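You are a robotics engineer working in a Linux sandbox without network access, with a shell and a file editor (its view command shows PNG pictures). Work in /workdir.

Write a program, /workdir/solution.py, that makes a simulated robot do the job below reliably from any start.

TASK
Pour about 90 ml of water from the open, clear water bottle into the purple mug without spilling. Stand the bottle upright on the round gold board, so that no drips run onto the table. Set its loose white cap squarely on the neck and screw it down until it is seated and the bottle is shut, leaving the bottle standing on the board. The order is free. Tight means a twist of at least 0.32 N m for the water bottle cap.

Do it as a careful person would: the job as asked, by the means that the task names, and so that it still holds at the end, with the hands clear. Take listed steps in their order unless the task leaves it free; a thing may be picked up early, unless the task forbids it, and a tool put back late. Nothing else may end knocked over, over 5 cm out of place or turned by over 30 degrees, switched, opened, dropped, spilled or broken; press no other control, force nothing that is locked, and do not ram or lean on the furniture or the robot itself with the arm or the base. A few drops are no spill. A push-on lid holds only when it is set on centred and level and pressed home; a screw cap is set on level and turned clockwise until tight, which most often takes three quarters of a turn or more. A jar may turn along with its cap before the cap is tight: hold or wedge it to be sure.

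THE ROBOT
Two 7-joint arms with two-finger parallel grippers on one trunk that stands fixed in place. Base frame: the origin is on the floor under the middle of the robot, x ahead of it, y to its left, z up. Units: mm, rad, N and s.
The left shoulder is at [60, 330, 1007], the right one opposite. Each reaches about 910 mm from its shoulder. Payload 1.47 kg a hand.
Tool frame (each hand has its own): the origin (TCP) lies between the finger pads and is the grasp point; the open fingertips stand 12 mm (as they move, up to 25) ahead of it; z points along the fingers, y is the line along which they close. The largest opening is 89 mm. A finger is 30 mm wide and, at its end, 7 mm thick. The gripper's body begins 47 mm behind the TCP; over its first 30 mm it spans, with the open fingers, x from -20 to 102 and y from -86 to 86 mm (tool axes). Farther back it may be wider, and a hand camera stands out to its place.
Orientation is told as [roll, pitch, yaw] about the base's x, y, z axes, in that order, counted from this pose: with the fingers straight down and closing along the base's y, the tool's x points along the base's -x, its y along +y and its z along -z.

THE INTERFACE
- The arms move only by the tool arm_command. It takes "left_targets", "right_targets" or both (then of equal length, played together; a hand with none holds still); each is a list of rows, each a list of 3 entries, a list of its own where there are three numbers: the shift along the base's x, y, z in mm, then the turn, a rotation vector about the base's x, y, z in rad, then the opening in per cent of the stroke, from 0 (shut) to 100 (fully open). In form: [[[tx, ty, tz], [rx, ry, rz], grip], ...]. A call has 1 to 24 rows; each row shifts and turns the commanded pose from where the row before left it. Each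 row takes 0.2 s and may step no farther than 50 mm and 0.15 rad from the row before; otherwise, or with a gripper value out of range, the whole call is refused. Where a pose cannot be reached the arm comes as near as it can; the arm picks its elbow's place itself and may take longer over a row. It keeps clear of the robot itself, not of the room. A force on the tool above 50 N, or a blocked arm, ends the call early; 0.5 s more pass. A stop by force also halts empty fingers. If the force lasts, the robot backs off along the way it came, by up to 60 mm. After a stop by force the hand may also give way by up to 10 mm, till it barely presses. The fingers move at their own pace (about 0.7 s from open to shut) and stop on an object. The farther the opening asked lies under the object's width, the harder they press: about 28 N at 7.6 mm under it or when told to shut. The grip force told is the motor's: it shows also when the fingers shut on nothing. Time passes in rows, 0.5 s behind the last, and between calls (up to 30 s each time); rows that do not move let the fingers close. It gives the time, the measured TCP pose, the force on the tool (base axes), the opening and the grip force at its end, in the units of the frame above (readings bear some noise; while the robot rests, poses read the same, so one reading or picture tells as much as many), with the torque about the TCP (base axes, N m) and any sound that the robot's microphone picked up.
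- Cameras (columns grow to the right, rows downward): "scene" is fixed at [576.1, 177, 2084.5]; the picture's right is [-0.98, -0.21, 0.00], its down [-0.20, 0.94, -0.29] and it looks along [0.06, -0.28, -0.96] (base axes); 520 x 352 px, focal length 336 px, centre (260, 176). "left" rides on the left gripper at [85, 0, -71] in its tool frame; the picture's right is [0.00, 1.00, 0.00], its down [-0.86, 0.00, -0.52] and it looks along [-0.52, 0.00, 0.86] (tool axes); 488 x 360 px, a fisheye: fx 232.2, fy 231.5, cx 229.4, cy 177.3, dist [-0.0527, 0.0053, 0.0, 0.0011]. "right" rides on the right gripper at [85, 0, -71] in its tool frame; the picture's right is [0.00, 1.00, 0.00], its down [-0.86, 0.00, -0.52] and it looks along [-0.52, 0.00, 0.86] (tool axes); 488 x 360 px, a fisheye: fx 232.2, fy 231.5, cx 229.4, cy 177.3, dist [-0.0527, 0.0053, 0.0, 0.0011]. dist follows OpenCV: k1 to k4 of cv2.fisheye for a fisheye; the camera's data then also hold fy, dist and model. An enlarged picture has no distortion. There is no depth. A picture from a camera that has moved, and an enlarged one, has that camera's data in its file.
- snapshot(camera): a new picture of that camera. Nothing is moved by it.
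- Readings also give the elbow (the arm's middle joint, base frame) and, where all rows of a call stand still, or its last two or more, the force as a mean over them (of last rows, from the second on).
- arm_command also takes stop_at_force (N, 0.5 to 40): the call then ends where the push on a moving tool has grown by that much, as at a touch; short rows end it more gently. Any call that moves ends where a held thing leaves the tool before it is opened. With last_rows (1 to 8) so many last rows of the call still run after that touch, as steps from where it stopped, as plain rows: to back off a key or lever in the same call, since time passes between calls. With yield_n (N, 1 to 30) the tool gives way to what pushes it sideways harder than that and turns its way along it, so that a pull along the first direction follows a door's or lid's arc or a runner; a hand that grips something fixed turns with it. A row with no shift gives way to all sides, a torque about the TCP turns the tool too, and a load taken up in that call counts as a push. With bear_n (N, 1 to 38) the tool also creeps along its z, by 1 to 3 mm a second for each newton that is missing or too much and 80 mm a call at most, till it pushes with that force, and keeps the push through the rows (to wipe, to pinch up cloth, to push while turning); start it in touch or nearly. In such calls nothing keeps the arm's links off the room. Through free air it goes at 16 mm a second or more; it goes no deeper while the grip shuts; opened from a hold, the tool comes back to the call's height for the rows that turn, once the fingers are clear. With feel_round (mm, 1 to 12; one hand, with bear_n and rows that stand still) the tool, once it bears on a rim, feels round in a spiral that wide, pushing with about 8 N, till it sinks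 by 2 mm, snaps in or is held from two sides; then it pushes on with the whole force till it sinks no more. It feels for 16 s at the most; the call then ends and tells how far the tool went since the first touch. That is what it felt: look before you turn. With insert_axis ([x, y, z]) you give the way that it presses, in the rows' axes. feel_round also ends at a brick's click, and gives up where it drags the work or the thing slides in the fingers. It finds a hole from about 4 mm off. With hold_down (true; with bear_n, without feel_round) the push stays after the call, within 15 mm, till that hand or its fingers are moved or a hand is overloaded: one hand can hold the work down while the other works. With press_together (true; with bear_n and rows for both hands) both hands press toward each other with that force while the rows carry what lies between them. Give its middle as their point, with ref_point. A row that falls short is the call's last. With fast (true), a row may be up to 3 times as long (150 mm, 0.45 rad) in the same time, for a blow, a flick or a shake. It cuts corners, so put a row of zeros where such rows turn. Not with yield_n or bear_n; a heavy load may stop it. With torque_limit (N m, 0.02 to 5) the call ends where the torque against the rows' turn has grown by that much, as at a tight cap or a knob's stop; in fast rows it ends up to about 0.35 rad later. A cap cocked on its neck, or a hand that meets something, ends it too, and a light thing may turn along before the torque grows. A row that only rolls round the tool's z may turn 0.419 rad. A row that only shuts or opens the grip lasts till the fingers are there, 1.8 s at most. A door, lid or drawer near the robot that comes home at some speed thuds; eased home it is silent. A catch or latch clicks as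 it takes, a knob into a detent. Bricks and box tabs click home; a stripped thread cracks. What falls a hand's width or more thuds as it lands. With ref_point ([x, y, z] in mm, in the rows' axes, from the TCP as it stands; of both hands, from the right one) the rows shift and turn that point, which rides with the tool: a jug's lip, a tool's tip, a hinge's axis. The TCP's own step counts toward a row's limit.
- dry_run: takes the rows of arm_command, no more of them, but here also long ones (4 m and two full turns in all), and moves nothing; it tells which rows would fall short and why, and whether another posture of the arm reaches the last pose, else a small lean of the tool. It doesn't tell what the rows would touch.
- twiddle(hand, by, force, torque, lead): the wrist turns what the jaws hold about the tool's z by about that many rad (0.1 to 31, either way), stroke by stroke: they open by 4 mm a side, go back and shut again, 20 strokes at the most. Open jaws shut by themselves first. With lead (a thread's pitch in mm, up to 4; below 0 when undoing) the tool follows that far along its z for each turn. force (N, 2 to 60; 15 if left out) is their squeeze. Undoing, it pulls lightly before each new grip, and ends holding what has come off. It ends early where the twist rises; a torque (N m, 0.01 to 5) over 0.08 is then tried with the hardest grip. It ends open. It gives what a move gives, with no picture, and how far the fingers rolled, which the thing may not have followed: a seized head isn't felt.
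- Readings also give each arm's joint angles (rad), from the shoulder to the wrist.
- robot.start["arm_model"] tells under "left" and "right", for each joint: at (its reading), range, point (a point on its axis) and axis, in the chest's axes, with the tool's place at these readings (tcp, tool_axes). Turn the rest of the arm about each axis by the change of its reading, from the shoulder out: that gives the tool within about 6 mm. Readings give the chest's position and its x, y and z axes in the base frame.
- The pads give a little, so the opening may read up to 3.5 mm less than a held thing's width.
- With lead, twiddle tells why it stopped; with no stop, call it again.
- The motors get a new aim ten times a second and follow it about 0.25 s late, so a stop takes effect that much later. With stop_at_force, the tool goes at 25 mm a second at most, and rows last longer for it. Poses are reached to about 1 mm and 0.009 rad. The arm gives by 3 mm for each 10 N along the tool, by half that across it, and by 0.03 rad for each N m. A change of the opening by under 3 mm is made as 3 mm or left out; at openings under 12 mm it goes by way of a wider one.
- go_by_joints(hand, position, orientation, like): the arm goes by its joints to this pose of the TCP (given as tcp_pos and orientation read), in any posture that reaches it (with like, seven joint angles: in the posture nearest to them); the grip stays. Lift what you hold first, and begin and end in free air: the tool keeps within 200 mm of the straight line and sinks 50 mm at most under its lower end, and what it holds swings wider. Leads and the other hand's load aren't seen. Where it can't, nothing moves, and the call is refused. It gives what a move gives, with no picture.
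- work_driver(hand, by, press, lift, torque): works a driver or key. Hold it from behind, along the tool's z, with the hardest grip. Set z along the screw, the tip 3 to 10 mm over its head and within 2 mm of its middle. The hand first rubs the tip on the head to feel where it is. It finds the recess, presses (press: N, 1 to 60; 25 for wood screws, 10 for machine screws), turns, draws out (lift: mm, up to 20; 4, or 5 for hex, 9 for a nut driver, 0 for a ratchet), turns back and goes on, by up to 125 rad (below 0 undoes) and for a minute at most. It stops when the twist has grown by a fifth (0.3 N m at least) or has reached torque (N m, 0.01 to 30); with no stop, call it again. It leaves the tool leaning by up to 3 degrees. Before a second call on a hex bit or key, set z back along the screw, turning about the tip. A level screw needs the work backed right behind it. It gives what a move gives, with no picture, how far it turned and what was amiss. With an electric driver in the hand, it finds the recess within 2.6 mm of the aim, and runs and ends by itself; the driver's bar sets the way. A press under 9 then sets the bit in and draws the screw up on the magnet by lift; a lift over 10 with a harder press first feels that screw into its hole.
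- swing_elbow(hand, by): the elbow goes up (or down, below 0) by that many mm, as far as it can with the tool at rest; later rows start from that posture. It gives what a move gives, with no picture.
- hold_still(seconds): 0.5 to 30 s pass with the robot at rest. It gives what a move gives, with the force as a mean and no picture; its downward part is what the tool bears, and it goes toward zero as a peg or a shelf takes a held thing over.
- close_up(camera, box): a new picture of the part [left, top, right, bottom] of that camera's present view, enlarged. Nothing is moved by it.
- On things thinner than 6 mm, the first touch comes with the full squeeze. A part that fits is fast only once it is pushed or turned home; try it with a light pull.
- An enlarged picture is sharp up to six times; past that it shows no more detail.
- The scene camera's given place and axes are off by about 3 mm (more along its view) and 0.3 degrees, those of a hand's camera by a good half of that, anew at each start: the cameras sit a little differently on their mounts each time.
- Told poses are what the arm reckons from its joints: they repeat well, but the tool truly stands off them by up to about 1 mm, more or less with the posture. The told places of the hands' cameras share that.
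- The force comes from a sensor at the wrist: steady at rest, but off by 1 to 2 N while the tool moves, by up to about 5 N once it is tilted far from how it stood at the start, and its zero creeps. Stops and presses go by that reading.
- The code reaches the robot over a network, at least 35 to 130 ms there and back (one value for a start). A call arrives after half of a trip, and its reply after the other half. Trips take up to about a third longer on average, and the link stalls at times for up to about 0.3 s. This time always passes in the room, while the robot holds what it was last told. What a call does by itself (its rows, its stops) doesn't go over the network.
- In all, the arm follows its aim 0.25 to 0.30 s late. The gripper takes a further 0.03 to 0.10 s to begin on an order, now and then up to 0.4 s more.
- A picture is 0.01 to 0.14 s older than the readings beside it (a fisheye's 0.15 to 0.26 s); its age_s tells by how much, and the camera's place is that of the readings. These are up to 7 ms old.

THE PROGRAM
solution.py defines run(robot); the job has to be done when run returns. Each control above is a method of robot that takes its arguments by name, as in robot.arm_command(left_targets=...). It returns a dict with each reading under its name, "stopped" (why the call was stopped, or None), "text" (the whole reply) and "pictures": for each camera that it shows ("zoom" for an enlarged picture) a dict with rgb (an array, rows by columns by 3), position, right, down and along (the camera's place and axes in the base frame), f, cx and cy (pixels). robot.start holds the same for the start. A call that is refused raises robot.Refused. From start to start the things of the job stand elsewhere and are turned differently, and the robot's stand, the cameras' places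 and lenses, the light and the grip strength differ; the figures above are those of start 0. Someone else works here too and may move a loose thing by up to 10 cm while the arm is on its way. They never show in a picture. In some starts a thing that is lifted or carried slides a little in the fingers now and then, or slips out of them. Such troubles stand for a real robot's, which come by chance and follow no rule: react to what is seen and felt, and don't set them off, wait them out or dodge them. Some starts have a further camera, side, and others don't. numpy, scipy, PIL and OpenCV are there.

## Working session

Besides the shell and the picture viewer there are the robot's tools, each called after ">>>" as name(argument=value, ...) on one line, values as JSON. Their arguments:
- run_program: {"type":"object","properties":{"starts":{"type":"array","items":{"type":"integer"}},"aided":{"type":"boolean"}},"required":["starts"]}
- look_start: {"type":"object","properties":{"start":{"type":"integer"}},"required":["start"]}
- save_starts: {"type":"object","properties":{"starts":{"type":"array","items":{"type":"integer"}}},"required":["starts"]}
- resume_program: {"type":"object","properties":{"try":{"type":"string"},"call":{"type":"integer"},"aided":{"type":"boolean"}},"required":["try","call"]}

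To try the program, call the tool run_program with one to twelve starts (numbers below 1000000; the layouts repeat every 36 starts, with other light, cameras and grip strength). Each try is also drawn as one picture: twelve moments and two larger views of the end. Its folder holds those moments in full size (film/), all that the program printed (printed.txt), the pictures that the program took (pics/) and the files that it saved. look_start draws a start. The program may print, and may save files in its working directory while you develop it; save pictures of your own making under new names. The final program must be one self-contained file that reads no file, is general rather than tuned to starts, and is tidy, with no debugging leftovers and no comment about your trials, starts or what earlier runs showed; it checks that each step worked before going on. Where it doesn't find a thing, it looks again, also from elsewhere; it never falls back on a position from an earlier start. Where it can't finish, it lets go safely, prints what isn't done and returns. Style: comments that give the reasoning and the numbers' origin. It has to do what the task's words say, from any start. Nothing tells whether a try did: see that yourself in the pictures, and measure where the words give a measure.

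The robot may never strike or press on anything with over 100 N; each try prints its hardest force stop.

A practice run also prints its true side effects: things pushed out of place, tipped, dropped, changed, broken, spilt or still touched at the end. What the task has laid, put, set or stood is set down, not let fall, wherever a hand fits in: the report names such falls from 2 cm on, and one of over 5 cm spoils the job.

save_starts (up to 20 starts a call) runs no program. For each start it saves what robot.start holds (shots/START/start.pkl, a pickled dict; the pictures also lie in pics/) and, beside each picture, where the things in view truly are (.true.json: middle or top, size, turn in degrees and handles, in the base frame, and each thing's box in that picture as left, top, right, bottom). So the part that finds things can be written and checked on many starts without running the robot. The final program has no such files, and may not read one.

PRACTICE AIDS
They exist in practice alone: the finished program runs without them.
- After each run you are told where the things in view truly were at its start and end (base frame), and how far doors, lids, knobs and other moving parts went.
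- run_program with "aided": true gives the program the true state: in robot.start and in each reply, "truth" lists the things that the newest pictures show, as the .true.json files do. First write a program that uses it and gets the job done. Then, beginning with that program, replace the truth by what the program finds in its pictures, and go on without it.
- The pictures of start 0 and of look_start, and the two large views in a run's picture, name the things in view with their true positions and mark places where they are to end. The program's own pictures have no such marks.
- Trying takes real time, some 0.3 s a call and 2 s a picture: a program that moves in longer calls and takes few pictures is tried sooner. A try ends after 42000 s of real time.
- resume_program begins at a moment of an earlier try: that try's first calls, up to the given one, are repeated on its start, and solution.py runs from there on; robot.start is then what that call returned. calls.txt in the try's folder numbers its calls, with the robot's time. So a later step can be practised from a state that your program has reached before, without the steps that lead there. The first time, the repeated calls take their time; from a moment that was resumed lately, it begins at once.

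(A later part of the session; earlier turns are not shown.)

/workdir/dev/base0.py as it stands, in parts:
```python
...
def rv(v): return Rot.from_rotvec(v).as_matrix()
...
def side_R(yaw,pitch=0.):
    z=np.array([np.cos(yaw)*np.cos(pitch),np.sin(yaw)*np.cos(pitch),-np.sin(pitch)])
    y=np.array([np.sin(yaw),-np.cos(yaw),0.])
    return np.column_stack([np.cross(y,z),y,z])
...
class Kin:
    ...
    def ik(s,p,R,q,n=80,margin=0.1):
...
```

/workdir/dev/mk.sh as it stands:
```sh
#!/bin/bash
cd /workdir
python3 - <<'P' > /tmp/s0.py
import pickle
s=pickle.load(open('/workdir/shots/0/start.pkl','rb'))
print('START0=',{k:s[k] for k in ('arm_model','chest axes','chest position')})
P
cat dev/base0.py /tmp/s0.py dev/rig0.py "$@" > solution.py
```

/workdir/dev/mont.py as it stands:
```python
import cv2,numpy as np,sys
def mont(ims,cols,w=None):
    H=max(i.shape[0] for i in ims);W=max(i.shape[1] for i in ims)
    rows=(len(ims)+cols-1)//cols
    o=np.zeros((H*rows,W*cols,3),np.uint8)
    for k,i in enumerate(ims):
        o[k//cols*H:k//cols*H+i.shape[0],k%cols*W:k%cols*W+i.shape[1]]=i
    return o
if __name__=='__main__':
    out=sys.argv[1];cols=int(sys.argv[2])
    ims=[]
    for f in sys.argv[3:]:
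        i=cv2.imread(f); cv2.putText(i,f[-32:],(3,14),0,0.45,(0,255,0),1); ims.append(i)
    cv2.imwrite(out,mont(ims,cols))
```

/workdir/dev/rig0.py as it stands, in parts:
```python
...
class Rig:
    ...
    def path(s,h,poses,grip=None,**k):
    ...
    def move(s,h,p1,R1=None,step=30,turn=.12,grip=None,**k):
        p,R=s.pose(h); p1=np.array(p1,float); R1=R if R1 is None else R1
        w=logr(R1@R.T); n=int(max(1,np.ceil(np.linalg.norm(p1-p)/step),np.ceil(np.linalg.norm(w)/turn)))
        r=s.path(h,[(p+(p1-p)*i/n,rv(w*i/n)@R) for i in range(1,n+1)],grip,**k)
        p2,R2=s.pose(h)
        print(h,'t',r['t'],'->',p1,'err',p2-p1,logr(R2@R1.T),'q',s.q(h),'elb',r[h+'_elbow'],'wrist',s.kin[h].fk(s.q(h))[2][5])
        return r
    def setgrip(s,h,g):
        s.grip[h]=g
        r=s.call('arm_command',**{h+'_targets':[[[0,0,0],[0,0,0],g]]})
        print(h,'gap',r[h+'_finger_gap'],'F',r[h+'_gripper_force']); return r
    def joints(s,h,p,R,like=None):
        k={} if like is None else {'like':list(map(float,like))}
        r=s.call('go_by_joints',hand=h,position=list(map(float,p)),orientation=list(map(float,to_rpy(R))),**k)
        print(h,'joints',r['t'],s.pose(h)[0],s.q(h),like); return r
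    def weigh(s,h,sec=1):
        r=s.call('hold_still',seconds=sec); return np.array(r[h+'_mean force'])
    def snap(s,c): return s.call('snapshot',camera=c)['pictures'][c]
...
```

>>> run_program(starts=[0], aided=true)

```text
start 0: the program ran to its end; ended at 101 s after 82 calls; force stops 0; side effects: spilled 14 ml or g; water bottle is still touched; something was spilt; picture: runs/010_start0/film.png
truly, at the start (base frame, mm): water bottle middle [520.0, 235.0, 1006.0], turned -71.0 degrees; purple mug middle [606.0, -446.0, 946.0], turned -161.0 degrees; gold cake board middle [867.0, -63.0, 901.0], turned 20.0 degrees; water bottle cap middle [588.0, -118.0, 907.0], turned 0.0 degrees
truly, at the end (base frame, mm): water bottle middle [584.0, -416.0, 1110.0], turned -135.0 degrees; purple mug middle [606.0, -446.0, 946.0], turned -161.0 degrees; gold cake board middle [867.0, -63.0, 901.0], turned 20.0 degrees; lid middle [758.0, 580.0, 1028.0], turned 0.0 degrees; clear cake dome middle [782.0, 422.0, 949.0], turned 0.0 degrees; vanilla essence bottle middle [758.0, 580.0, 966.0], turned 0.0 degrees; water bottle cap middle [588.0, -118.0, 907.0], turned 0.0 degrees; lid middle [820.0, 588.0, 1011.0], turned 0.0 degrees; chocolate cake middle [782.0, 422.0, 934.0], turned 0.0 degrees; corn starch sack middle [777.0, 710.0, 1074.0], turned 0.0 degrees; black cake base middle [782.0, 422.0, 910.0], turned 0.0 degrees; shaker cup middle [335.0, 780.0, 1005.0], turned 0.0 degrees; hand gel bottle middle [820.0, 588.0, 958.0], turned 0.0 degrees; red spatula middle [602.0, 796.0, 971.0], turned 0.0 degrees; icing tub middle [602.0, 820.0, 952.0], turned 0.0 degrees
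right gap 58.9 F 26.0
weight [ 0.07  0.01 -2.43]
0 w [-0.96  0.47 -4.14] 60 [-116.857  -33.227  203.872]
86 85.87 [np.float64(-4.06), np.float64(-4.07), np.float64(-4.07), np.float64(-4.1), np.float64(-4.11)]
86 w [-0.81  0.35 -4.3 ] 60 [-116.857  -33.227  203.872]
88 88.22 [np.float64(-4.17), np.float64(-4.16), np.float64(-4.1), np.float64(-4.1), np.float64(-4.09)]
88 w [-0.85  0.51 -4.15] 60 [-116.857  -33.227  203.872]
89.5 89.6 [np.float64(-4.13), np.float64(-4.07), np.float64(-4.05), np.float64(-4.04), np.float64(-4.0)]
89.5 w [-0.81  0.59 -4.02] 60 [-116.857  -33.227  203.872]
91 90.97 [np.float64(-4.01), np.float64(-3.93), np.float64(-3.88), np.float64(-3.9), np.float64(-3.87)]
91 w [-0.92  0.62 -3.91] 60 [-116.857  -33.227  203.872]
```

```bash
cd /workdir; d=$(ls -d runs/*|tail -1); tail -1 $d/calls.txt; python3 dev/mont.py dev/m1.png 5 $(ls $d/pics/*zoom.png) $(ls $d/pics/*right.png | tail -n 5)
```

```text
82 100.7 s close_up
```

View /workdir/dev/m1.png

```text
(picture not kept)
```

```bash
cd /workdir; d=runs/010_start0; cat $d/calls.txt | tr '\n' ';' | cut -c1-900; echo; cat > dev/e8.py <<'E'
import io,contextlib
def run(robot):
    g=Rig(robot); T=g.truth
    def mv(*a,**k):
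        with contextlib.redirect_stdout(io.StringIO()): return g.move(*a,**k)
    def rel(tag):
        g.snap('right'); p,R=g.pose('right'); b=T['water bottle']
        print(tag,g.last['t'],(R.T@(np.array(b['centre'])-p)).round(1),b['tilt'],g.last['right_finger_gap'],g.last['right_gripper_force'])
    B=np.array(T['water bottle']['centre']); M=np.array(T['purple mug']['centre'])
    sh=np.array([60,-330,1007.]); GH=125
    def rad(p): return np.arctan2(p[1]-sh[1],p[0]-sh[0])
    with contextlib.redirect_stdout(io.StringIO()):
      for h,s in (('left',1),('right',-1)):
        b=-s*0.15 if h=='right' else 0.3
        p=np.array([60,330*s,1007.])+470*np.array([np.cos(b),np.sin(b),0]); p[2]=1200; R=side_R(b-s*.45)
        g.joints(h,p,R,g.kin[h].ik(p,R,[0.2,-0.5,-0.1,2.5,2.0,0.8,-2.1]))
    R=side_R(rad(B)+.4); G=np.r_[B[:2],900+GH]
    mv('right',G-R[:,2]*110+[0,0,130],R); mv('right',G-R[:,2]*110,R); mv('right',G,R,step=20); mv('right',G,R)
    with contextlib.redirect_stdout(io.StringIO()): g.setgrip('right',55)
    rel('grip')
    mv('right',G+[0,0,20],R,step=10); rel('lift')
    mv('right',G+[0,0,125],R)
    yaw=rad(M)+.55; R=side_R(yaw); d=R[:,1]; z=R[:,2]
    mid=np.array([640,-80,1150.]); mv('right',mid,side_R(rad(mid)+.5)); rel('mid')
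    def pose(t):
        Rt=rv(z*np.radians(t))@R
        lip=np.r_[M[:2],991+np.interp(t,[0,50,60,70,80,85,90,95],[235,95,62,40,24,18,13,9])]-d*22
        return lip-Rt@np.array([211.5-GH,13.5,0]),Rt
    mv('right',*pose(0)); rel(0)
    g.path('right',[pose(a) for a in np.linspace(0,60,13)[1:]]); rel(60)
    for k in range(2):
        g.path('right',[pose(a) for a in np.linspace(60,76,5)[1:]]); rel(76)
        g.weigh('right',15); rel('wait')
        g.path('right',[pose(a) for a in np.linspace(76,60,5)[1:]]); rel(60)
    g.path('right',[pose(a) for a in np.linspace(60,0,13)[1:]]); rel(0)
    g.weigh('right',30); rel('wait')
E
dev/mk.sh dev/e8.py
```

```text
1 3.1 s go_by_joints;2 6.2 s go_by_joints;3 9.7 s arm_command;4 11.3 s arm_command;5 13.1 s arm_command;6 14.0 s arm_command;7 15.6 s hold_still;8 16.8 s arm_command;9 17.8 s arm_command;10 19.3 s hold_still;11 20.8 s arm_command;12 23.8 s arm_command;13 26.8 s arm_command;14 29.8 s arm_command;15 31.2 s arm_command;16 32.3 s hold_still;17 32.3 s snapshot;18 32.4 s close_up;19 34.0 s hold_still;20 35.4 s arm_command;21 38.0 s arm_command;22 38.0 s close_up;23 38.1 s snapshot;24 39.1 s hold_still;25 40.2 s hold_still;26 41.2 s hold_still;27 42.3 s hold_still;28 43.3 s hold_still;29 45.1 s arm_command;30 46.5 s arm_command;31 47.7 s hold_still;32 47.7 s snapshot;33 47.8 s close_up;34 49.3 s hold_still;35 50.7 s arm_command;36 53.4 s arm_command;37 53.4 s close_up;38 53.5 s snapshot;39 54.5 s hold_still;40 55.6 s hold_still;41 56.6 s hold_still;42 57.7 s hold_still;43 58.7 s hold_still;44 6
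```

>>> run_program(starts=[0,36,109], aided=true)

```text
start 0: the program ran to its end; ended at 98 s after 33 calls; force stops 0; side effects: water bottle is still touched; picture: runs/011_start0/film.png
truly, at the start (base frame, mm): water bottle middle [520.0, 235.0, 1006.0], turned -71.0 degrees; purple mug middle [606.0, -446.0, 946.0], turned -161.0 degrees; gold cake board middle [867.0, -63.0, 901.0], turned 20.0 degrees; water bottle cap middle [588.0, -118.0, 907.0], turned 0.0 degrees
truly, at the end (base frame, mm): water bottle middle [594.0, -412.0, 1116.0], turned -133.0 degrees; purple mug middle [606.0, -446.0, 946.0], turned -161.0 degrees; gold cake board middle [867.0, -63.0, 901.0], turned 20.0 degrees; lid middle [758.0, 580.0, 1028.0], turned 0.0 degrees; clear cake dome middle [782.0, 422.0, 949.0], turned 0.0 degrees; vanilla essence bottle middle [758.0, 580.0, 966.0], turned 0.0 degrees; water bottle cap middle [588.0, -118.0, 907.0], turned 0.0 degrees; lid middle [820.0, 588.0, 1011.0], turned 0.0 degrees; chocolate cake middle [782.0, 422.0, 934.0], turned 0.0 degrees; corn starch sack middle [777.0, 710.0, 1074.0], turned 0.0 degrees; black cake base middle [782.0, 422.0, 910.0], turned 0.0 degrees; shaker cup middle [335.0, 780.0, 1005.0], turned 0.0 degrees; hand gel bottle middle [820.0, 588.0, 958.0], turned 0.0 degrees; red spatula middle [602.0, 796.0, 971.0], turned 0.0 degrees; icing tub middle [602.0, 820.0, 952.0], turned 0.0 degrees
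grip 15.0 [-19.8   0.1   1.3] 0 58.9 26.5
lift 16.2 [-22.9  -0.4   0.8] 0 60.1 27.2
mid 20.7 [-23.4  -0.1   0. ] 1 58.3 25.4
0 23.8 [-23.5  -0.1   0.7] 1 58.3 24.9
60 26.8 [-22.6  -0.5  -0.6] 60 58.3 25.7
76 28.3 [-23.    0.8   0.2] 76 58.3 24.8
wait 43.9 [-22.9   0.1  -0. ] 76 58.3 25.3
60 45.3 [-22.8   0.1   0.1] 60 58.0 24.2
76 47.0 [-22.9   0.9  -0.2] 76 58.0 24.0
wait 62.6 [-23.    1.   -0.1] 76 58.0 24.0
60 64.0 [-23.1   0.7  -0.2] 60 58.0 24.7
0 67.1 [-23.4   0.4  -0.7] 1 58.0 23.7
wait 97.7 [-23.4   0.    0.1] 1 58.0 23.9

start 36: the program ran to its end; ended at 100 s after 33 calls; force stops 0; side effects: water bottle is still touched; picture: runs/011_start36/film.png
truly, at the start (base frame, mm): water bottle middle [520.0, 235.0, 1006.0], turned -71.0 degrees; purple mug middle [606.0, -446.0, 946.0], turned -161.0 degrees; gold cake board middle [867.0, -63.0, 901.0], turned 20.0 degrees
truly, at the end (base frame, mm): water bottle middle [596.0, -412.0, 1120.0], turned -126.0 degrees; purple mug middle [606.0, -446.0, 946.0], turned -161.0 degrees; gold cake board middle [867.0, -63.0, 901.0], turned 20.0 degrees; lid middle [758.0, 580.0, 1028.0], turned 0.0 degrees; clear cake dome middle [782.0, 422.0, 949.0], turned 0.0 degrees; vanilla essence bottle middle [758.0, 580.0, 966.0], turned 0.0 degrees; water bottle cap middle [588.0, -118.0, 907.0], turned 0.0 degrees; lid middle [820.0, 588.0, 1011.0], turned 0.0 degrees; chocolate cake middle [782.0, 422.0, 934.0], turned 0.0 degrees; corn starch sack middle [777.0, 710.0, 1074.0], turned 0.0 degrees; black cake base middle [782.0, 422.0, 910.0], turned 0.0 degrees; shaker cup middle [335.0, 780.0, 1005.0], turned 0.0 degrees; hand gel bottle middle [820.0, 588.0, 958.0], turned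 0.0 degrees; red spatula middle [602.0, 796.0, 971.0], turned 0.0 degrees; icing tub middle [602.0, 820.0, 952.0], turned 0.0 degrees
grip 15.5 [-18.6   0.3   2. ] 0 58.8 24.9
lift 16.9 [-18.9  -0.3   1.3] 0 58.8 25.4
mid 21.5 [-19.5   0.2   0.8] 0 58.8 25.3
0 24.7 [-19.8   0.1   1.1] 0 58.8 25.7
60 27.9 [-18.9   0.1   1.1] 60 58.8 25.8
76 29.4 [-18.7  -0.2   1.8] 76 58.8 25.9
wait 45.2 [-18.8   0.    1.8] 76 58.8 25.4
60 46.8 [-18.5   0.    1.7] 60 58.8 25.8
76 48.3 [-19.3  -0.4   1.1] 76 58.8 25.7
wait 64.1 [-19.2  -0.2   1.1] 76 58.8 25.9
60 65.7 [-18.6   0.5   1.1] 60 58.8 25.2
0 68.8 [-17.9   0.4   1. ] 0 58.8 25.4
wait 99.6 [-19.3   0.4   1.5] 0 58.8 25.2

start 109: the program ran to its end; ended at 98 s after 33 calls; force stops 0; side effects: water bottle is still touched; picture: runs/011_start109/film.png
truly, at the start (base frame, mm): water bottle middle [531.0, 107.0, 1006.0], turned 34.0 degrees; purple mug middle [799.0, -344.0, 946.0], turned -171.0 degrees; gold cake board middle [794.0, 57.0, 901.0], turned 174.0 degrees; water bottle cap middle [588.0, -118.0, 907.0], turned 0.0 degrees
truly, at the end (base frame, mm): water bottle middle [780.0, -313.0, 1120.0], turned 1.0 degrees; purple mug middle [799.0, -344.0, 946.0], turned -171.0 degrees; gold cake board middle [794.0, 57.0, 901.0], turned 174.0 degrees; lid middle [758.0, 580.0, 1028.0], turned 0.0 degrees; water bottle cap middle [588.0, -118.0, 907.0], turned 0.0 degrees; clear cake dome middle [782.0, 422.0, 949.0], turned 0.0 degrees; vanilla essence bottle middle [758.0, 580.0, 966.0], turned 0.0 degrees; lid middle [820.0, 588.0, 1011.0], turned 0.0 degrees; chocolate cake middle [782.0, 422.0, 934.0], turned 0.0 degrees; corn starch sack middle [777.0, 710.0, 1074.0],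 turned 0.0 degrees; black cake base middle [782.0, 422.0, 910.0], turned 0.0 degrees; shaker cup middle [335.0, 780.0, 1005.0], turned 0.0 degrees; hand gel bottle middle [820.0, 588.0, 958.0], turned 0.0 degrees; red spatula middle [602.0, 796.0, 971.0], turned 0.0 degrees; icing tub middle [602.0, 820.0, 952.0], turned 0.0 degrees
grip 14.7 [-19.6   0.2   1.4] 0 58.0 24.6
lift 15.9 [-20.1   0.4   0.6] 0 58.4 24.9
mid 19.7 [-20.3   0.2   1. ] 0 58.0 24.6
0 22.5 [-19.7  -0.    0.7] 0 58.4 24.7
60 25.7 [-19.2  -0.    0.6] 60 58.4 25.0
76 27.3 [-19.4   0.2   1.3] 76 58.4 25.0
wait 43.0 [-19.5  -0.    1.5] 76 58.4 25.3
60 44.6 [-19.8   0.1   1. ] 60 58.4 24.7
76 46.2 [-19.6   0.4   1.1] 76 58.4 25.0
wait 62.0 [-19.6   0.4   1.1] 76 58.4 25.0
60 63.5 [-19.9   0.2   0.6] 60 58.4 24.9
0 66.7 [-19.9   0.   -0.2] 0 58.0 24.7
wait 97.4 [-19.7   0.2  -0.3] 0 58.0 24.2
```

```bash
cd /workdir; ls; ls dev; cat dev/base0.py; cat dev/rig0.py; cat dev/mk.sh; cat dev/u.py
```

```text
dev
pics
runs
shots
solution.py
start0
base0.py
e1.py
e2.py
e3.py
e4.py
e5.py
e6.py
e7.py
e8.py
k1.py
k2.py
m1.png
m2.png
mk.sh
mont.py
p1.py
p2.py
p3.py
rig0.py
tab.py
u.py
import numpy as np, cv2, time, pickle
from scipy.spatial.transform import Rotation as Rot
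UP=np.array([0.,0.,1.])
R0=np.diag([-1.,1.,-1.])
def rv(v): return Rot.from_rotvec(v).as_matrix()
def logr(R): return Rot.from_matrix(R).as_rotvec()
def unit(v): v=np.asarray(v,float); return v/np.linalg.norm(v)
def from_rpy(o): return Rot.from_euler('xyz',o).as_matrix()@R0
def to_rpy(R):
    import warnings
    with warnings.catch_warnings():
        warnings.simplefilter('ignore')
        return Rot.from_matrix(R@R0).as_euler('xyz')
def side_R(yaw,pitch=0.):
    z=np.array([np.cos(yaw)*np.cos(pitch),np.sin(yaw)*np.cos(pitch),-np.sin(pitch)])
    y=np.array([np.sin(yaw),-np.cos(yaw),0.])
    return np.column_stack([np.cross(y,z),y,z])
def rod(a,t):
    K=np.array([[0,-a[2],a[1]],[a[2],0,-a[0]],[-a[1],a[0],0]])
    return np.eye(3)+np.sin(t)*K+(1-np.cos(t))*K@K
class Kin:
    def __init__(s,start,side):
        m=start['arm_model'][side]; C=np.array(start['chest axes']).T; c=np.array(start['chest position'])
        s.at=np.array(m['at']); s.lo,s.hi=np.array(m['range']).T
        s.pt=np.array(m['point'])@C.T+c; s.ax=np.array([unit(a) for a in m['axis']])@C.T
        s.tcp=C@np.array(m['tcp'])+c; s.R=C@np.array(m['tool_axes']).T
    def fk(s,q):
        R=np.eye(3);t=np.zeros(3);P=[];A=[]
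        for i in range(7):
            P.append(R@s.pt[i]+t);A.append(R@s.ax[i])
            Ri=rod(s.ax[i],q[i]-s.at[i]); t=t+R@(s.pt[i]-Ri@s.pt[i]); R=R@Ri
        return R@s.tcp+t,R@s.R,np.array(P),np.array(A)
    def ik(s,p,R,q,n=80,margin=0.1):
        q=np.array(q,float)
        for _ in range(n):
            p1,R1,P,A=s.fk(q)
            e=np.r_[(p-p1)/300,logr(R@R1.T)]
            if np.linalg.norm(e)<1e-3: return q
            J=np.vstack([np.cross(A,p1-P).T/300,A.T])
            d=J.T@np.linalg.solve(J@J.T+1e-3*np.eye(6),e)
            d*=min(1,.3/np.abs(d).max())
            q=np.clip(q+d,s.lo+margin,s.hi-margin)
        return None
np.set_printoptions(precision=3,suppress=True,linewidth=200)
class Rig:
    def __init__(s,robot):
        s.r=robot; s.last=dict(robot.start); s.grip={'left':100,'right':100}; s.n=0
        s.truth={}
        s.note(robot.start)
        s.kin={h:Kin(robot.start if 'arm_model' in robot.start else START0,h) for h in ('left','right')}
    def note(s,r):
        if 'left_tcp_pos' in r: s.last=r
        for t in r.get('truth') or []: s.truth[t['name']]=t
        if r.get('stopped'): print('STOPPED',r['stopped'])
        return r
    def call(s,name,**k): return s.note(getattr(s.r,name)(**k))
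    def pose(s,h): return np.array(s.last[h+'_tcp_pos']),from_rpy(s.last[h+'_orientation'])
    def q(s,h): return np.array(s.last[h+'_joint angles'])
    def path(s,h,poses,grip=None,**k):
        if grip is not None: s.grip[h]=grip
        p,R=s.pose(h); rows=[]
        for p1,R1 in poses:
            rows.append([list(map(float,p1-p)),list(map(float,logr(R1@R.T))),s.grip[h]]); p,R=p1,R1
        for i in range(0,len(rows),24):
            r=s.call('arm_command',**{h+'_targets':rows[i:i+24]},**k)
            if r['stopped']: break
        return r
    def move(s,h,p1,R1=None,step=30,turn=.12,grip=None,**k):
        p,R=s.pose(h); p1=np.array(p1,float); R1=R if R1 is None else R1
        w=logr(R1@R.T); n=int(max(1,np.ceil(np.linalg.norm(p1-p)/step),np.ceil(np.linalg.norm(w)/turn)))
        r=s.path(h,[(p+(p1-p)*i/n,rv(w*i/n)@R) for i in range(1,n+1)],grip,**k)
        p2,R2=s.pose(h)
        print(h,'t',r['t'],'->',p1,'err',p2-p1,logr(R2@R1.T),'q',s.q(h),'elb',r[h+'_elbow'],'wrist',s.kin[h].fk(s.q(h))[2][5])
        return r
    def setgrip(s,h,g):
        s.grip[h]=g
        r=s.call('arm_command',**{h+'_targets':[[[0,0,0],[0,0,0],g]]})
        print(h,'gap',r[h+'_finger_gap'],'F',r[h+'_gripper_force']); return r
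    def joints(s,h,p,R,like=None):
        k={} if like is None else {'like':list(map(float,like))}
        r=s.call('go_by_joints',hand=h,position=list(map(float,p)),orientation=list(map(float,to_rpy(R))),**k)
        print(h,'joints',r['t'],s.pose(h)[0],s.q(h),like); return r
    def weigh(s,h,sec=1):
        r=s.call('hold_still',seconds=sec); return np.array(r[h+'_mean force'])
    def snap(s,c): return s.call('snapshot',camera=c)['pictures'][c]
    def zoom(s,c,box): return s.call('close_up',camera=c,box=[int(b) for b in box])['pictures']['zoom']
def project(c,P):
    d=np.asarray(P,float)-c['position']; x,y,z=d@c['right'],d@c['down'],d@c['along']
    if c.get('model')=='fisheye':
        r=np.hypot(x,y)+1e-9; t=np.arctan2(r,z); k=c['dist']
        td=t*(1+k[0]*t**2+k[1]*t**4+k[2]*t**6+k[3]*t**8); u,v=td*x/r,td*y/r
    else: u,v=x/z,y/z
    return np.stack([c['cx']+c['f']*u,c['cy']+c.get('fy',c['f'])*v],-1)
#!/bin/bash
cd /workdir
python3 - <<'P' > /tmp/s0.py
import pickle
s=pickle.load(open('/workdir/shots/0/start.pkl','rb'))
print('START0=',{k:s[k] for k in ('arm_model','chest axes','chest position')})
P
cat dev/base0.py /tmp/s0.py dev/rig0.py "$@" > solution.py
import sys,json; sys.path.insert(0,'/workdir/dev')
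from base0 import *
exec(open('/workdir/dev/rig0.py').read())
def load(f):
    c=json.load(open(f.replace('.png','.json')))
    for k in ('position','right','down','along','dist'):
        if k in c: c[k]=np.array(c[k],float)
    c['rgb']=cv2.imread(f)[:,:,::-1].copy(); return c
def ortho(c,O,ex,ez,xr,zr,s=4,grid=10):
    xs=np.arange(xr[0],xr[1],1/s); zs=np.arange(zr[1],zr[0],-1/s)
    P=O+xs[None,:,None]*ex+zs[:,None,None]*ez
    uv=project(c,P).astype(np.float32)-0.5
    im=cv2.remap(c['rgb'],uv[...,0],uv[...,1],cv2.INTER_CUBIC)[:,:,::-1].copy()
    if grid:
        for z in range(int(np.ceil(zr[0]/grid))*grid,int(zr[1]),grid):
            y=int((zr[1]-z)*s); cv2.line(im,(0,y),(25,y),(0,255,0),1); cv2.putText(im,str(z),(26,y+4),0,.4,(0,255,255),1)
        for x in range(int(np.ceil(xr[0]/grid))*grid,int(xr[1]),grid):
            u=int((x-xr[0])*s); im[::6,u]=(0,255,0); cv2.putText(im,str(x),(u-8,12),0,.4,(0,255,255),1)
    return im
```

```bash
cd /workdir; ls runs; ls shots/0 shots/0/pics; cat shots/0/pics/*scene*.true.json | head -80; nproc; python3 -c "import cv2,scipy,numpy;print(cv2.__version__,scipy.__version__,numpy.__version__)"
```

```text
003_start0
004_start0
005_start0
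006_start0
007_start0
008_start0
009_start101
009_start102
009_start103
009_start104
009_start105
009_start106
009_start107
009_start108
009_start109
009_start110
009_start111
009_start113
010_start0
011_start0
011_start109
011_start36
shots/0:
pics
start.pkl

shots/0/pics:
000_left.json
000_left.png
000_left.true.json
000_right.json
000_right.png
000_right.true.json
000_scene.json
000_scene.png
000_scene.true.json
{"time_s": 0.0, "things": [{"name": "water bottle", "centre": [520.0, 235.0, 1006.0], "size": [65.0, 63.0, 212.0], "yaw": -71.0, "tilt": 0, "foot_top_z": [900.0, 1111.0], "box": [262, 287, 285, 312]}, {"name": "purple mug", "centre": [606.0, -446.0, 946.0], "size": [115.0, 76.0, 91.0], "yaw": -161.0, "tilt": 0, "foot_top_z": [900.0, 991.0], "handles": [[559.0, -463.0, 952.0]], "box": [270, 90, 301, 120]}, {"name": "gold cake board", "centre": [867.0, -63.0, 901.0], "size": [240.0, 240.0, 3.0], "yaw": 20.0, "tilt": 0, "foot_top_z": [900.0, 903.0], "box": [161, 159, 228, 224]}, {"name": "water bottle cap", "centre": [588.0, -118.0, 907.0], "size": [32.0, 32.0, 14.0], "yaw": 0.0, "tilt": 0, "foot_top_z": [900.0, 914.0], "box": [268, 187, 277, 196]}]}2
4.12.0 1.16.1 2.3.5
```

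```bash
cd /workdir; cat dev/e6.py; echo ------; cat dev/e7.py; echo -----; cat dev/e4.py; echo ----; cat dev/e5.py; echo; echo ----; cat dev/p3.py; cat dev/mont.py
```

```text
import json
def zoom_at(g,cam,c,P,half):
    u,v=project(c,P); H,W=c['rgb'].shape[:2]
    if not(0<u<W and 0<v<H): return
    return g.zoom(cam,[max(0,u-half),max(0,v-half),min(W,u+half),min(H,v+half)])
def run(robot):
    g=Rig(robot); T=g.truth; sc=robot.start['pictures']['scene']; log=[]
    def keep(tag,c):
        if c is not None: log.append((tag,c,{k:dict(v) for k,v in T.items()}))
        return c
    keep('scene',sc)
    keep('scene_mug',zoom_at(g,'scene',sc,np.r_[T['purple mug']['centre'][:2],980],34))
    for h,s in (('left',1),('right',-1)):
        sh=np.array([60,330*s,1007.]); b=-s*0.15
        p=sh+470*np.array([np.cos(b),np.sin(b),0]); p[2]=1200; R=side_R(b-s*.45)
        q=g.kin[h].ik(p,R,[0.2,-0.5,-0.1,2.5,2.0,0.8,-2.1]); g.joints(h,p,R,q)
    for h in ('left','right'):
        c=keep(h,g.snap(h))
        keep(h+'_bottle',zoom_at(g,h,c,T['water bottle']['centre'],60 if h=='right' else 80))
        if 'water bottle cap' in T: keep(h+'_cap',zoom_at(g,h,c,T['water bottle cap']['centre'],36))
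    keep('scene2',g.snap('scene'))
    pickle.dump(log,open('log.pkl','wb'))
------
import io,contextlib
def zoom_at(g,cam,c,P,half):
    u,v=project(c,P); H,W=c['rgb'].shape[:2]
    return g.zoom(cam,[max(0,u-half),max(0,v-half),min(W,u+half),min(H,v+half)])
def run(robot):
    g=Rig(robot); T=g.truth; sc=robot.start['pictures']['scene']; log=[]
    def mv(*a,**k):
        with contextlib.redirect_stdout(io.StringIO()): return g.move(*a,**k)
    B=np.array(T['water bottle']['centre']); M=np.array(T['purple mug']['centre'])
    sh=np.array([60,-330,1007.]); GH=125
    def rad(p): return np.arctan2(p[1]-sh[1],p[0]-sh[0])
    with contextlib.redirect_stdout(io.StringIO()):
      for h,s in (('left',1),('right',-1)):
        b=-s*0.15 if h=='right' else 0.3
        p=np.array([60,330*s,1007.])+470*np.array([np.cos(b),np.sin(b),0]); p[2]=1200; R=side_R(b-s*.45)
        g.joints(h,p,R,g.kin[h].ik(p,R,[0.2,-0.5,-0.1,2.5,2.0,0.8,-2.1]))
    R=side_R(rad(B)+.4); G=np.r_[B[:2],900+GH]
    mv('right',G-R[:,2]*110+[0,0,130],R); mv('right',G-R[:,2]*110,R); mv('right',G,R,step=20); mv('right',G,R)
    w0=g.weigh('right',1)
    g.setgrip('right',55)
    mv('right',G+[0,0,20],R,step=10); print('weight',g.weigh('right',1)-w0)
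    mv('right',G+[0,0,125],R)
    yaw=rad(M)+.55; R=side_R(yaw); d=R[:,1]; z=R[:,2]
    mid=np.array([640,-80,1150.]); mv('right',mid,side_R(rad(mid)+.5))
    def pose(t):
        Rt=rv(z*np.radians(t))@R
        lip=np.r_[M[:2],991+np.interp(t,[0,50,60,70,80,85,90,95],[235,95,62,40,24,18,13,9])]-d*22
        return lip-Rt@np.array([211.5-GH,13.5,0]),Rt
    mv('right',*pose(0))
    g.path('right',[pose(a) for a in np.linspace(0,60,13)[1:]])
    def view(tag):
        Rt=pose(60)[1]; ray=unit([-0.36,0.70,0.6]); cam=np.r_[M[:2],991]-Rt@ray*200
        mv('right',cam-Rt@np.array([85,0,-71]),Rt); g.weigh('right',.5)
        c=g.snap('right'); k=zoom_at(g,'right',c,np.r_[M[:2],975],62); log.append((tag,c,k,M))
        print(tag,'w',g.weigh('right',1),T['water bottle']['tilt'],cam-M)
        mv('right',*pose(60))
    view(0)
    for top in (86,88,89.5,91):
        g.path('right',[pose(a) for a in [65,70,74,77,79]+list(np.linspace(80,top,5))])
        ws=[]
        for i in range(5):
            if i==0: zoom_at(g,'scene',sc,np.r_[M[:2],991],25); g.snap('right')
            ws.append(g.weigh('right',.5)[2])
        Rm=g.pose('right')[1]
        print(top,np.degrees(np.arccos(Rm[2,0])).round(2),ws)
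        g.path('right',[pose(a) for a in np.linspace(top,60,7)[1:]])
        view(top)
    g.path('right',[pose(a) for a in np.linspace(60,0,13)[1:]])
    zoom_at(g,'scene',sc,np.r_[M[:2],960],40)
    pickle.dump(log,open('log.pkl','wb'))
-----
def zoom_at(g,cam,c,P,half):
    u,v=project(c,P); H,W=c['rgb'].shape[:2]
    return g.zoom(cam,[max(0,u-half),max(0,v-half),min(W,u+half),min(H,v+half)])
def brief(r):
    print('  ',' | '.join(l for l in r['text'].split('\n') if not any(k in l for k in ('chest','elbow','joint angles'))))
def run(robot):
    g=Rig(robot); T=g.truth; g.grip={'left':28,'right':60}
    def tr(): print([(T[k]['centre'],T[k]['yaw'],T[k]['tilt']) for k in ('water bottle','water bottle cap')],{k:v for k,v in T['water bottle cap'].items() if k not in ('name','centre','size','yaw')})
    brief(g.call('hold_still',seconds=1))
    for i in range(3):
        r=g.call('twiddle',hand='left',by=8,force=20,torque=0.42,lead=2.7); brief(r)
        g.snap('left'); g.snap('right'); tr()
----
def brief(r):
    print('  ',' | '.join(l for l in r['text'].split('\n') if not any(k in l for k in ('chest','elbow','joint angles','orient','allow','mean','_torque'))))
def run(robot):
    g=Rig(robot); T=g.truth; g.grip={'left':28,'right':60}
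    def tr(): print('   ',[(T[k]['centre'],T[k]['tilt']) for k in ('water bottle','water bottle cap')],g.pose('left')[0],g.pose('right')[0])
    g.setgrip('right',50); g.setgrip('left',20); g.snap('left')
    p0,R=g.pose('left')
    import io,contextlib
    def mv(*a,**k):
        with contextlib.redirect_stdout(io.StringIO()): return g.move(*a,**k)
    for d in ([1,0],[2,0],[3,0],[0,-1.5],[0,-2.5],[-2,0],[0,2],[-4,0]):
        P=p0+[d[0],d[1],0]
        mv('left',P,R); mv('left',P,R)
        r=mv('left',P-[0,0,25],R,stop_at_force=5,step=4)
        print(d,'z',g.pose('left')[0]-p0,g.pose('right')[0],r['left_ft_force'])
        if d in([3,0],[0,-2.5],[-4,0]):
            with contextlib.redirect_stdout(io.StringIO()): r=g.call('arm_command',left_targets=[[[0,0,0],[0,0,0],20]]*2,bear_n=8,feel_round=5)
            brief(r)
        tr()
        mv('left',g.pose('left')[0]*[1,1,0]+[0,0,p0[2]],R,step=10)
    tr()

----
import numpy as np
H=[0,3,10,25,40,55,68,85,100,147,175,193,211.5]; RO=[24,28,31,32.3,31.5,30.3,29.8,31,32.2,32.2,26.5,13.7,13.5]
h=np.arange(2.25,211.5,.5); r=np.interp(h,H,RO)-2
def V(t):
    t=np.radians(t); d=np.clip((11.5-(211.5-h)/np.tan(t))/r,-1,1)
    return (r*r*(np.arccos(d)-d*np.sqrt(1-d*d))).sum()*.5/1000
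print([(l,round((np.pi*r*r)[h<l].sum()*.5/1000)) for l in (46,60,78,100,110,120,130,147,211)])
print([(t,round(V(t))) for t in (50,55,60,65,70,72,74,76,78,80,82,84,86,88,90,92,94,96)])
hh=np.arange(0,211.5,1); ro=np.interp(hh,H,RO); ro[(hh>=194)&(hh<=199)]=16.5
for back in (15,20,24):
  out=[]
  for t in (50,60,65,70,75,80,85,90,95):
    a=np.radians(t); s=211.5-hh; e=ro-13.5
    x=back+s*np.sin(a)-e*np.cos(a); z=-s*np.cos(a)-e*np.sin(a)
    top=np.where((x>31)&(x<42),0,np.where((x>=42)&(x<80),-9,-91)); top[x<=31]=-50
    out.append((t,round((top-z).max())))
  print(back,out)
import cv2,numpy as np,sys
def mont(ims,cols,w=None):
    H=max(i.shape[0] for i in ims);W=max(i.shape[1] for i in ims)
    rows=(len(ims)+cols-1)//cols
    o=np.zeros((H*rows,W*cols,3),np.uint8)
    for k,i in enumerate(ims):
        o[k//cols*H:k//cols*H+i.shape[0],k%cols*W:k%cols*W+i.shape[1]]=i
    return o
if __name__=='__main__':
    out=sys.argv[1];cols=int(sys.argv[2])
    ims=[]
    for f in sys.argv[3:]:
        i=cv2.imread(f); cv2.putText(i,f[-32:],(3,14),0,0.45,(0,255,0),1); ims.append(i)
    cv2.imwrite(out,mont(ims,cols))
```

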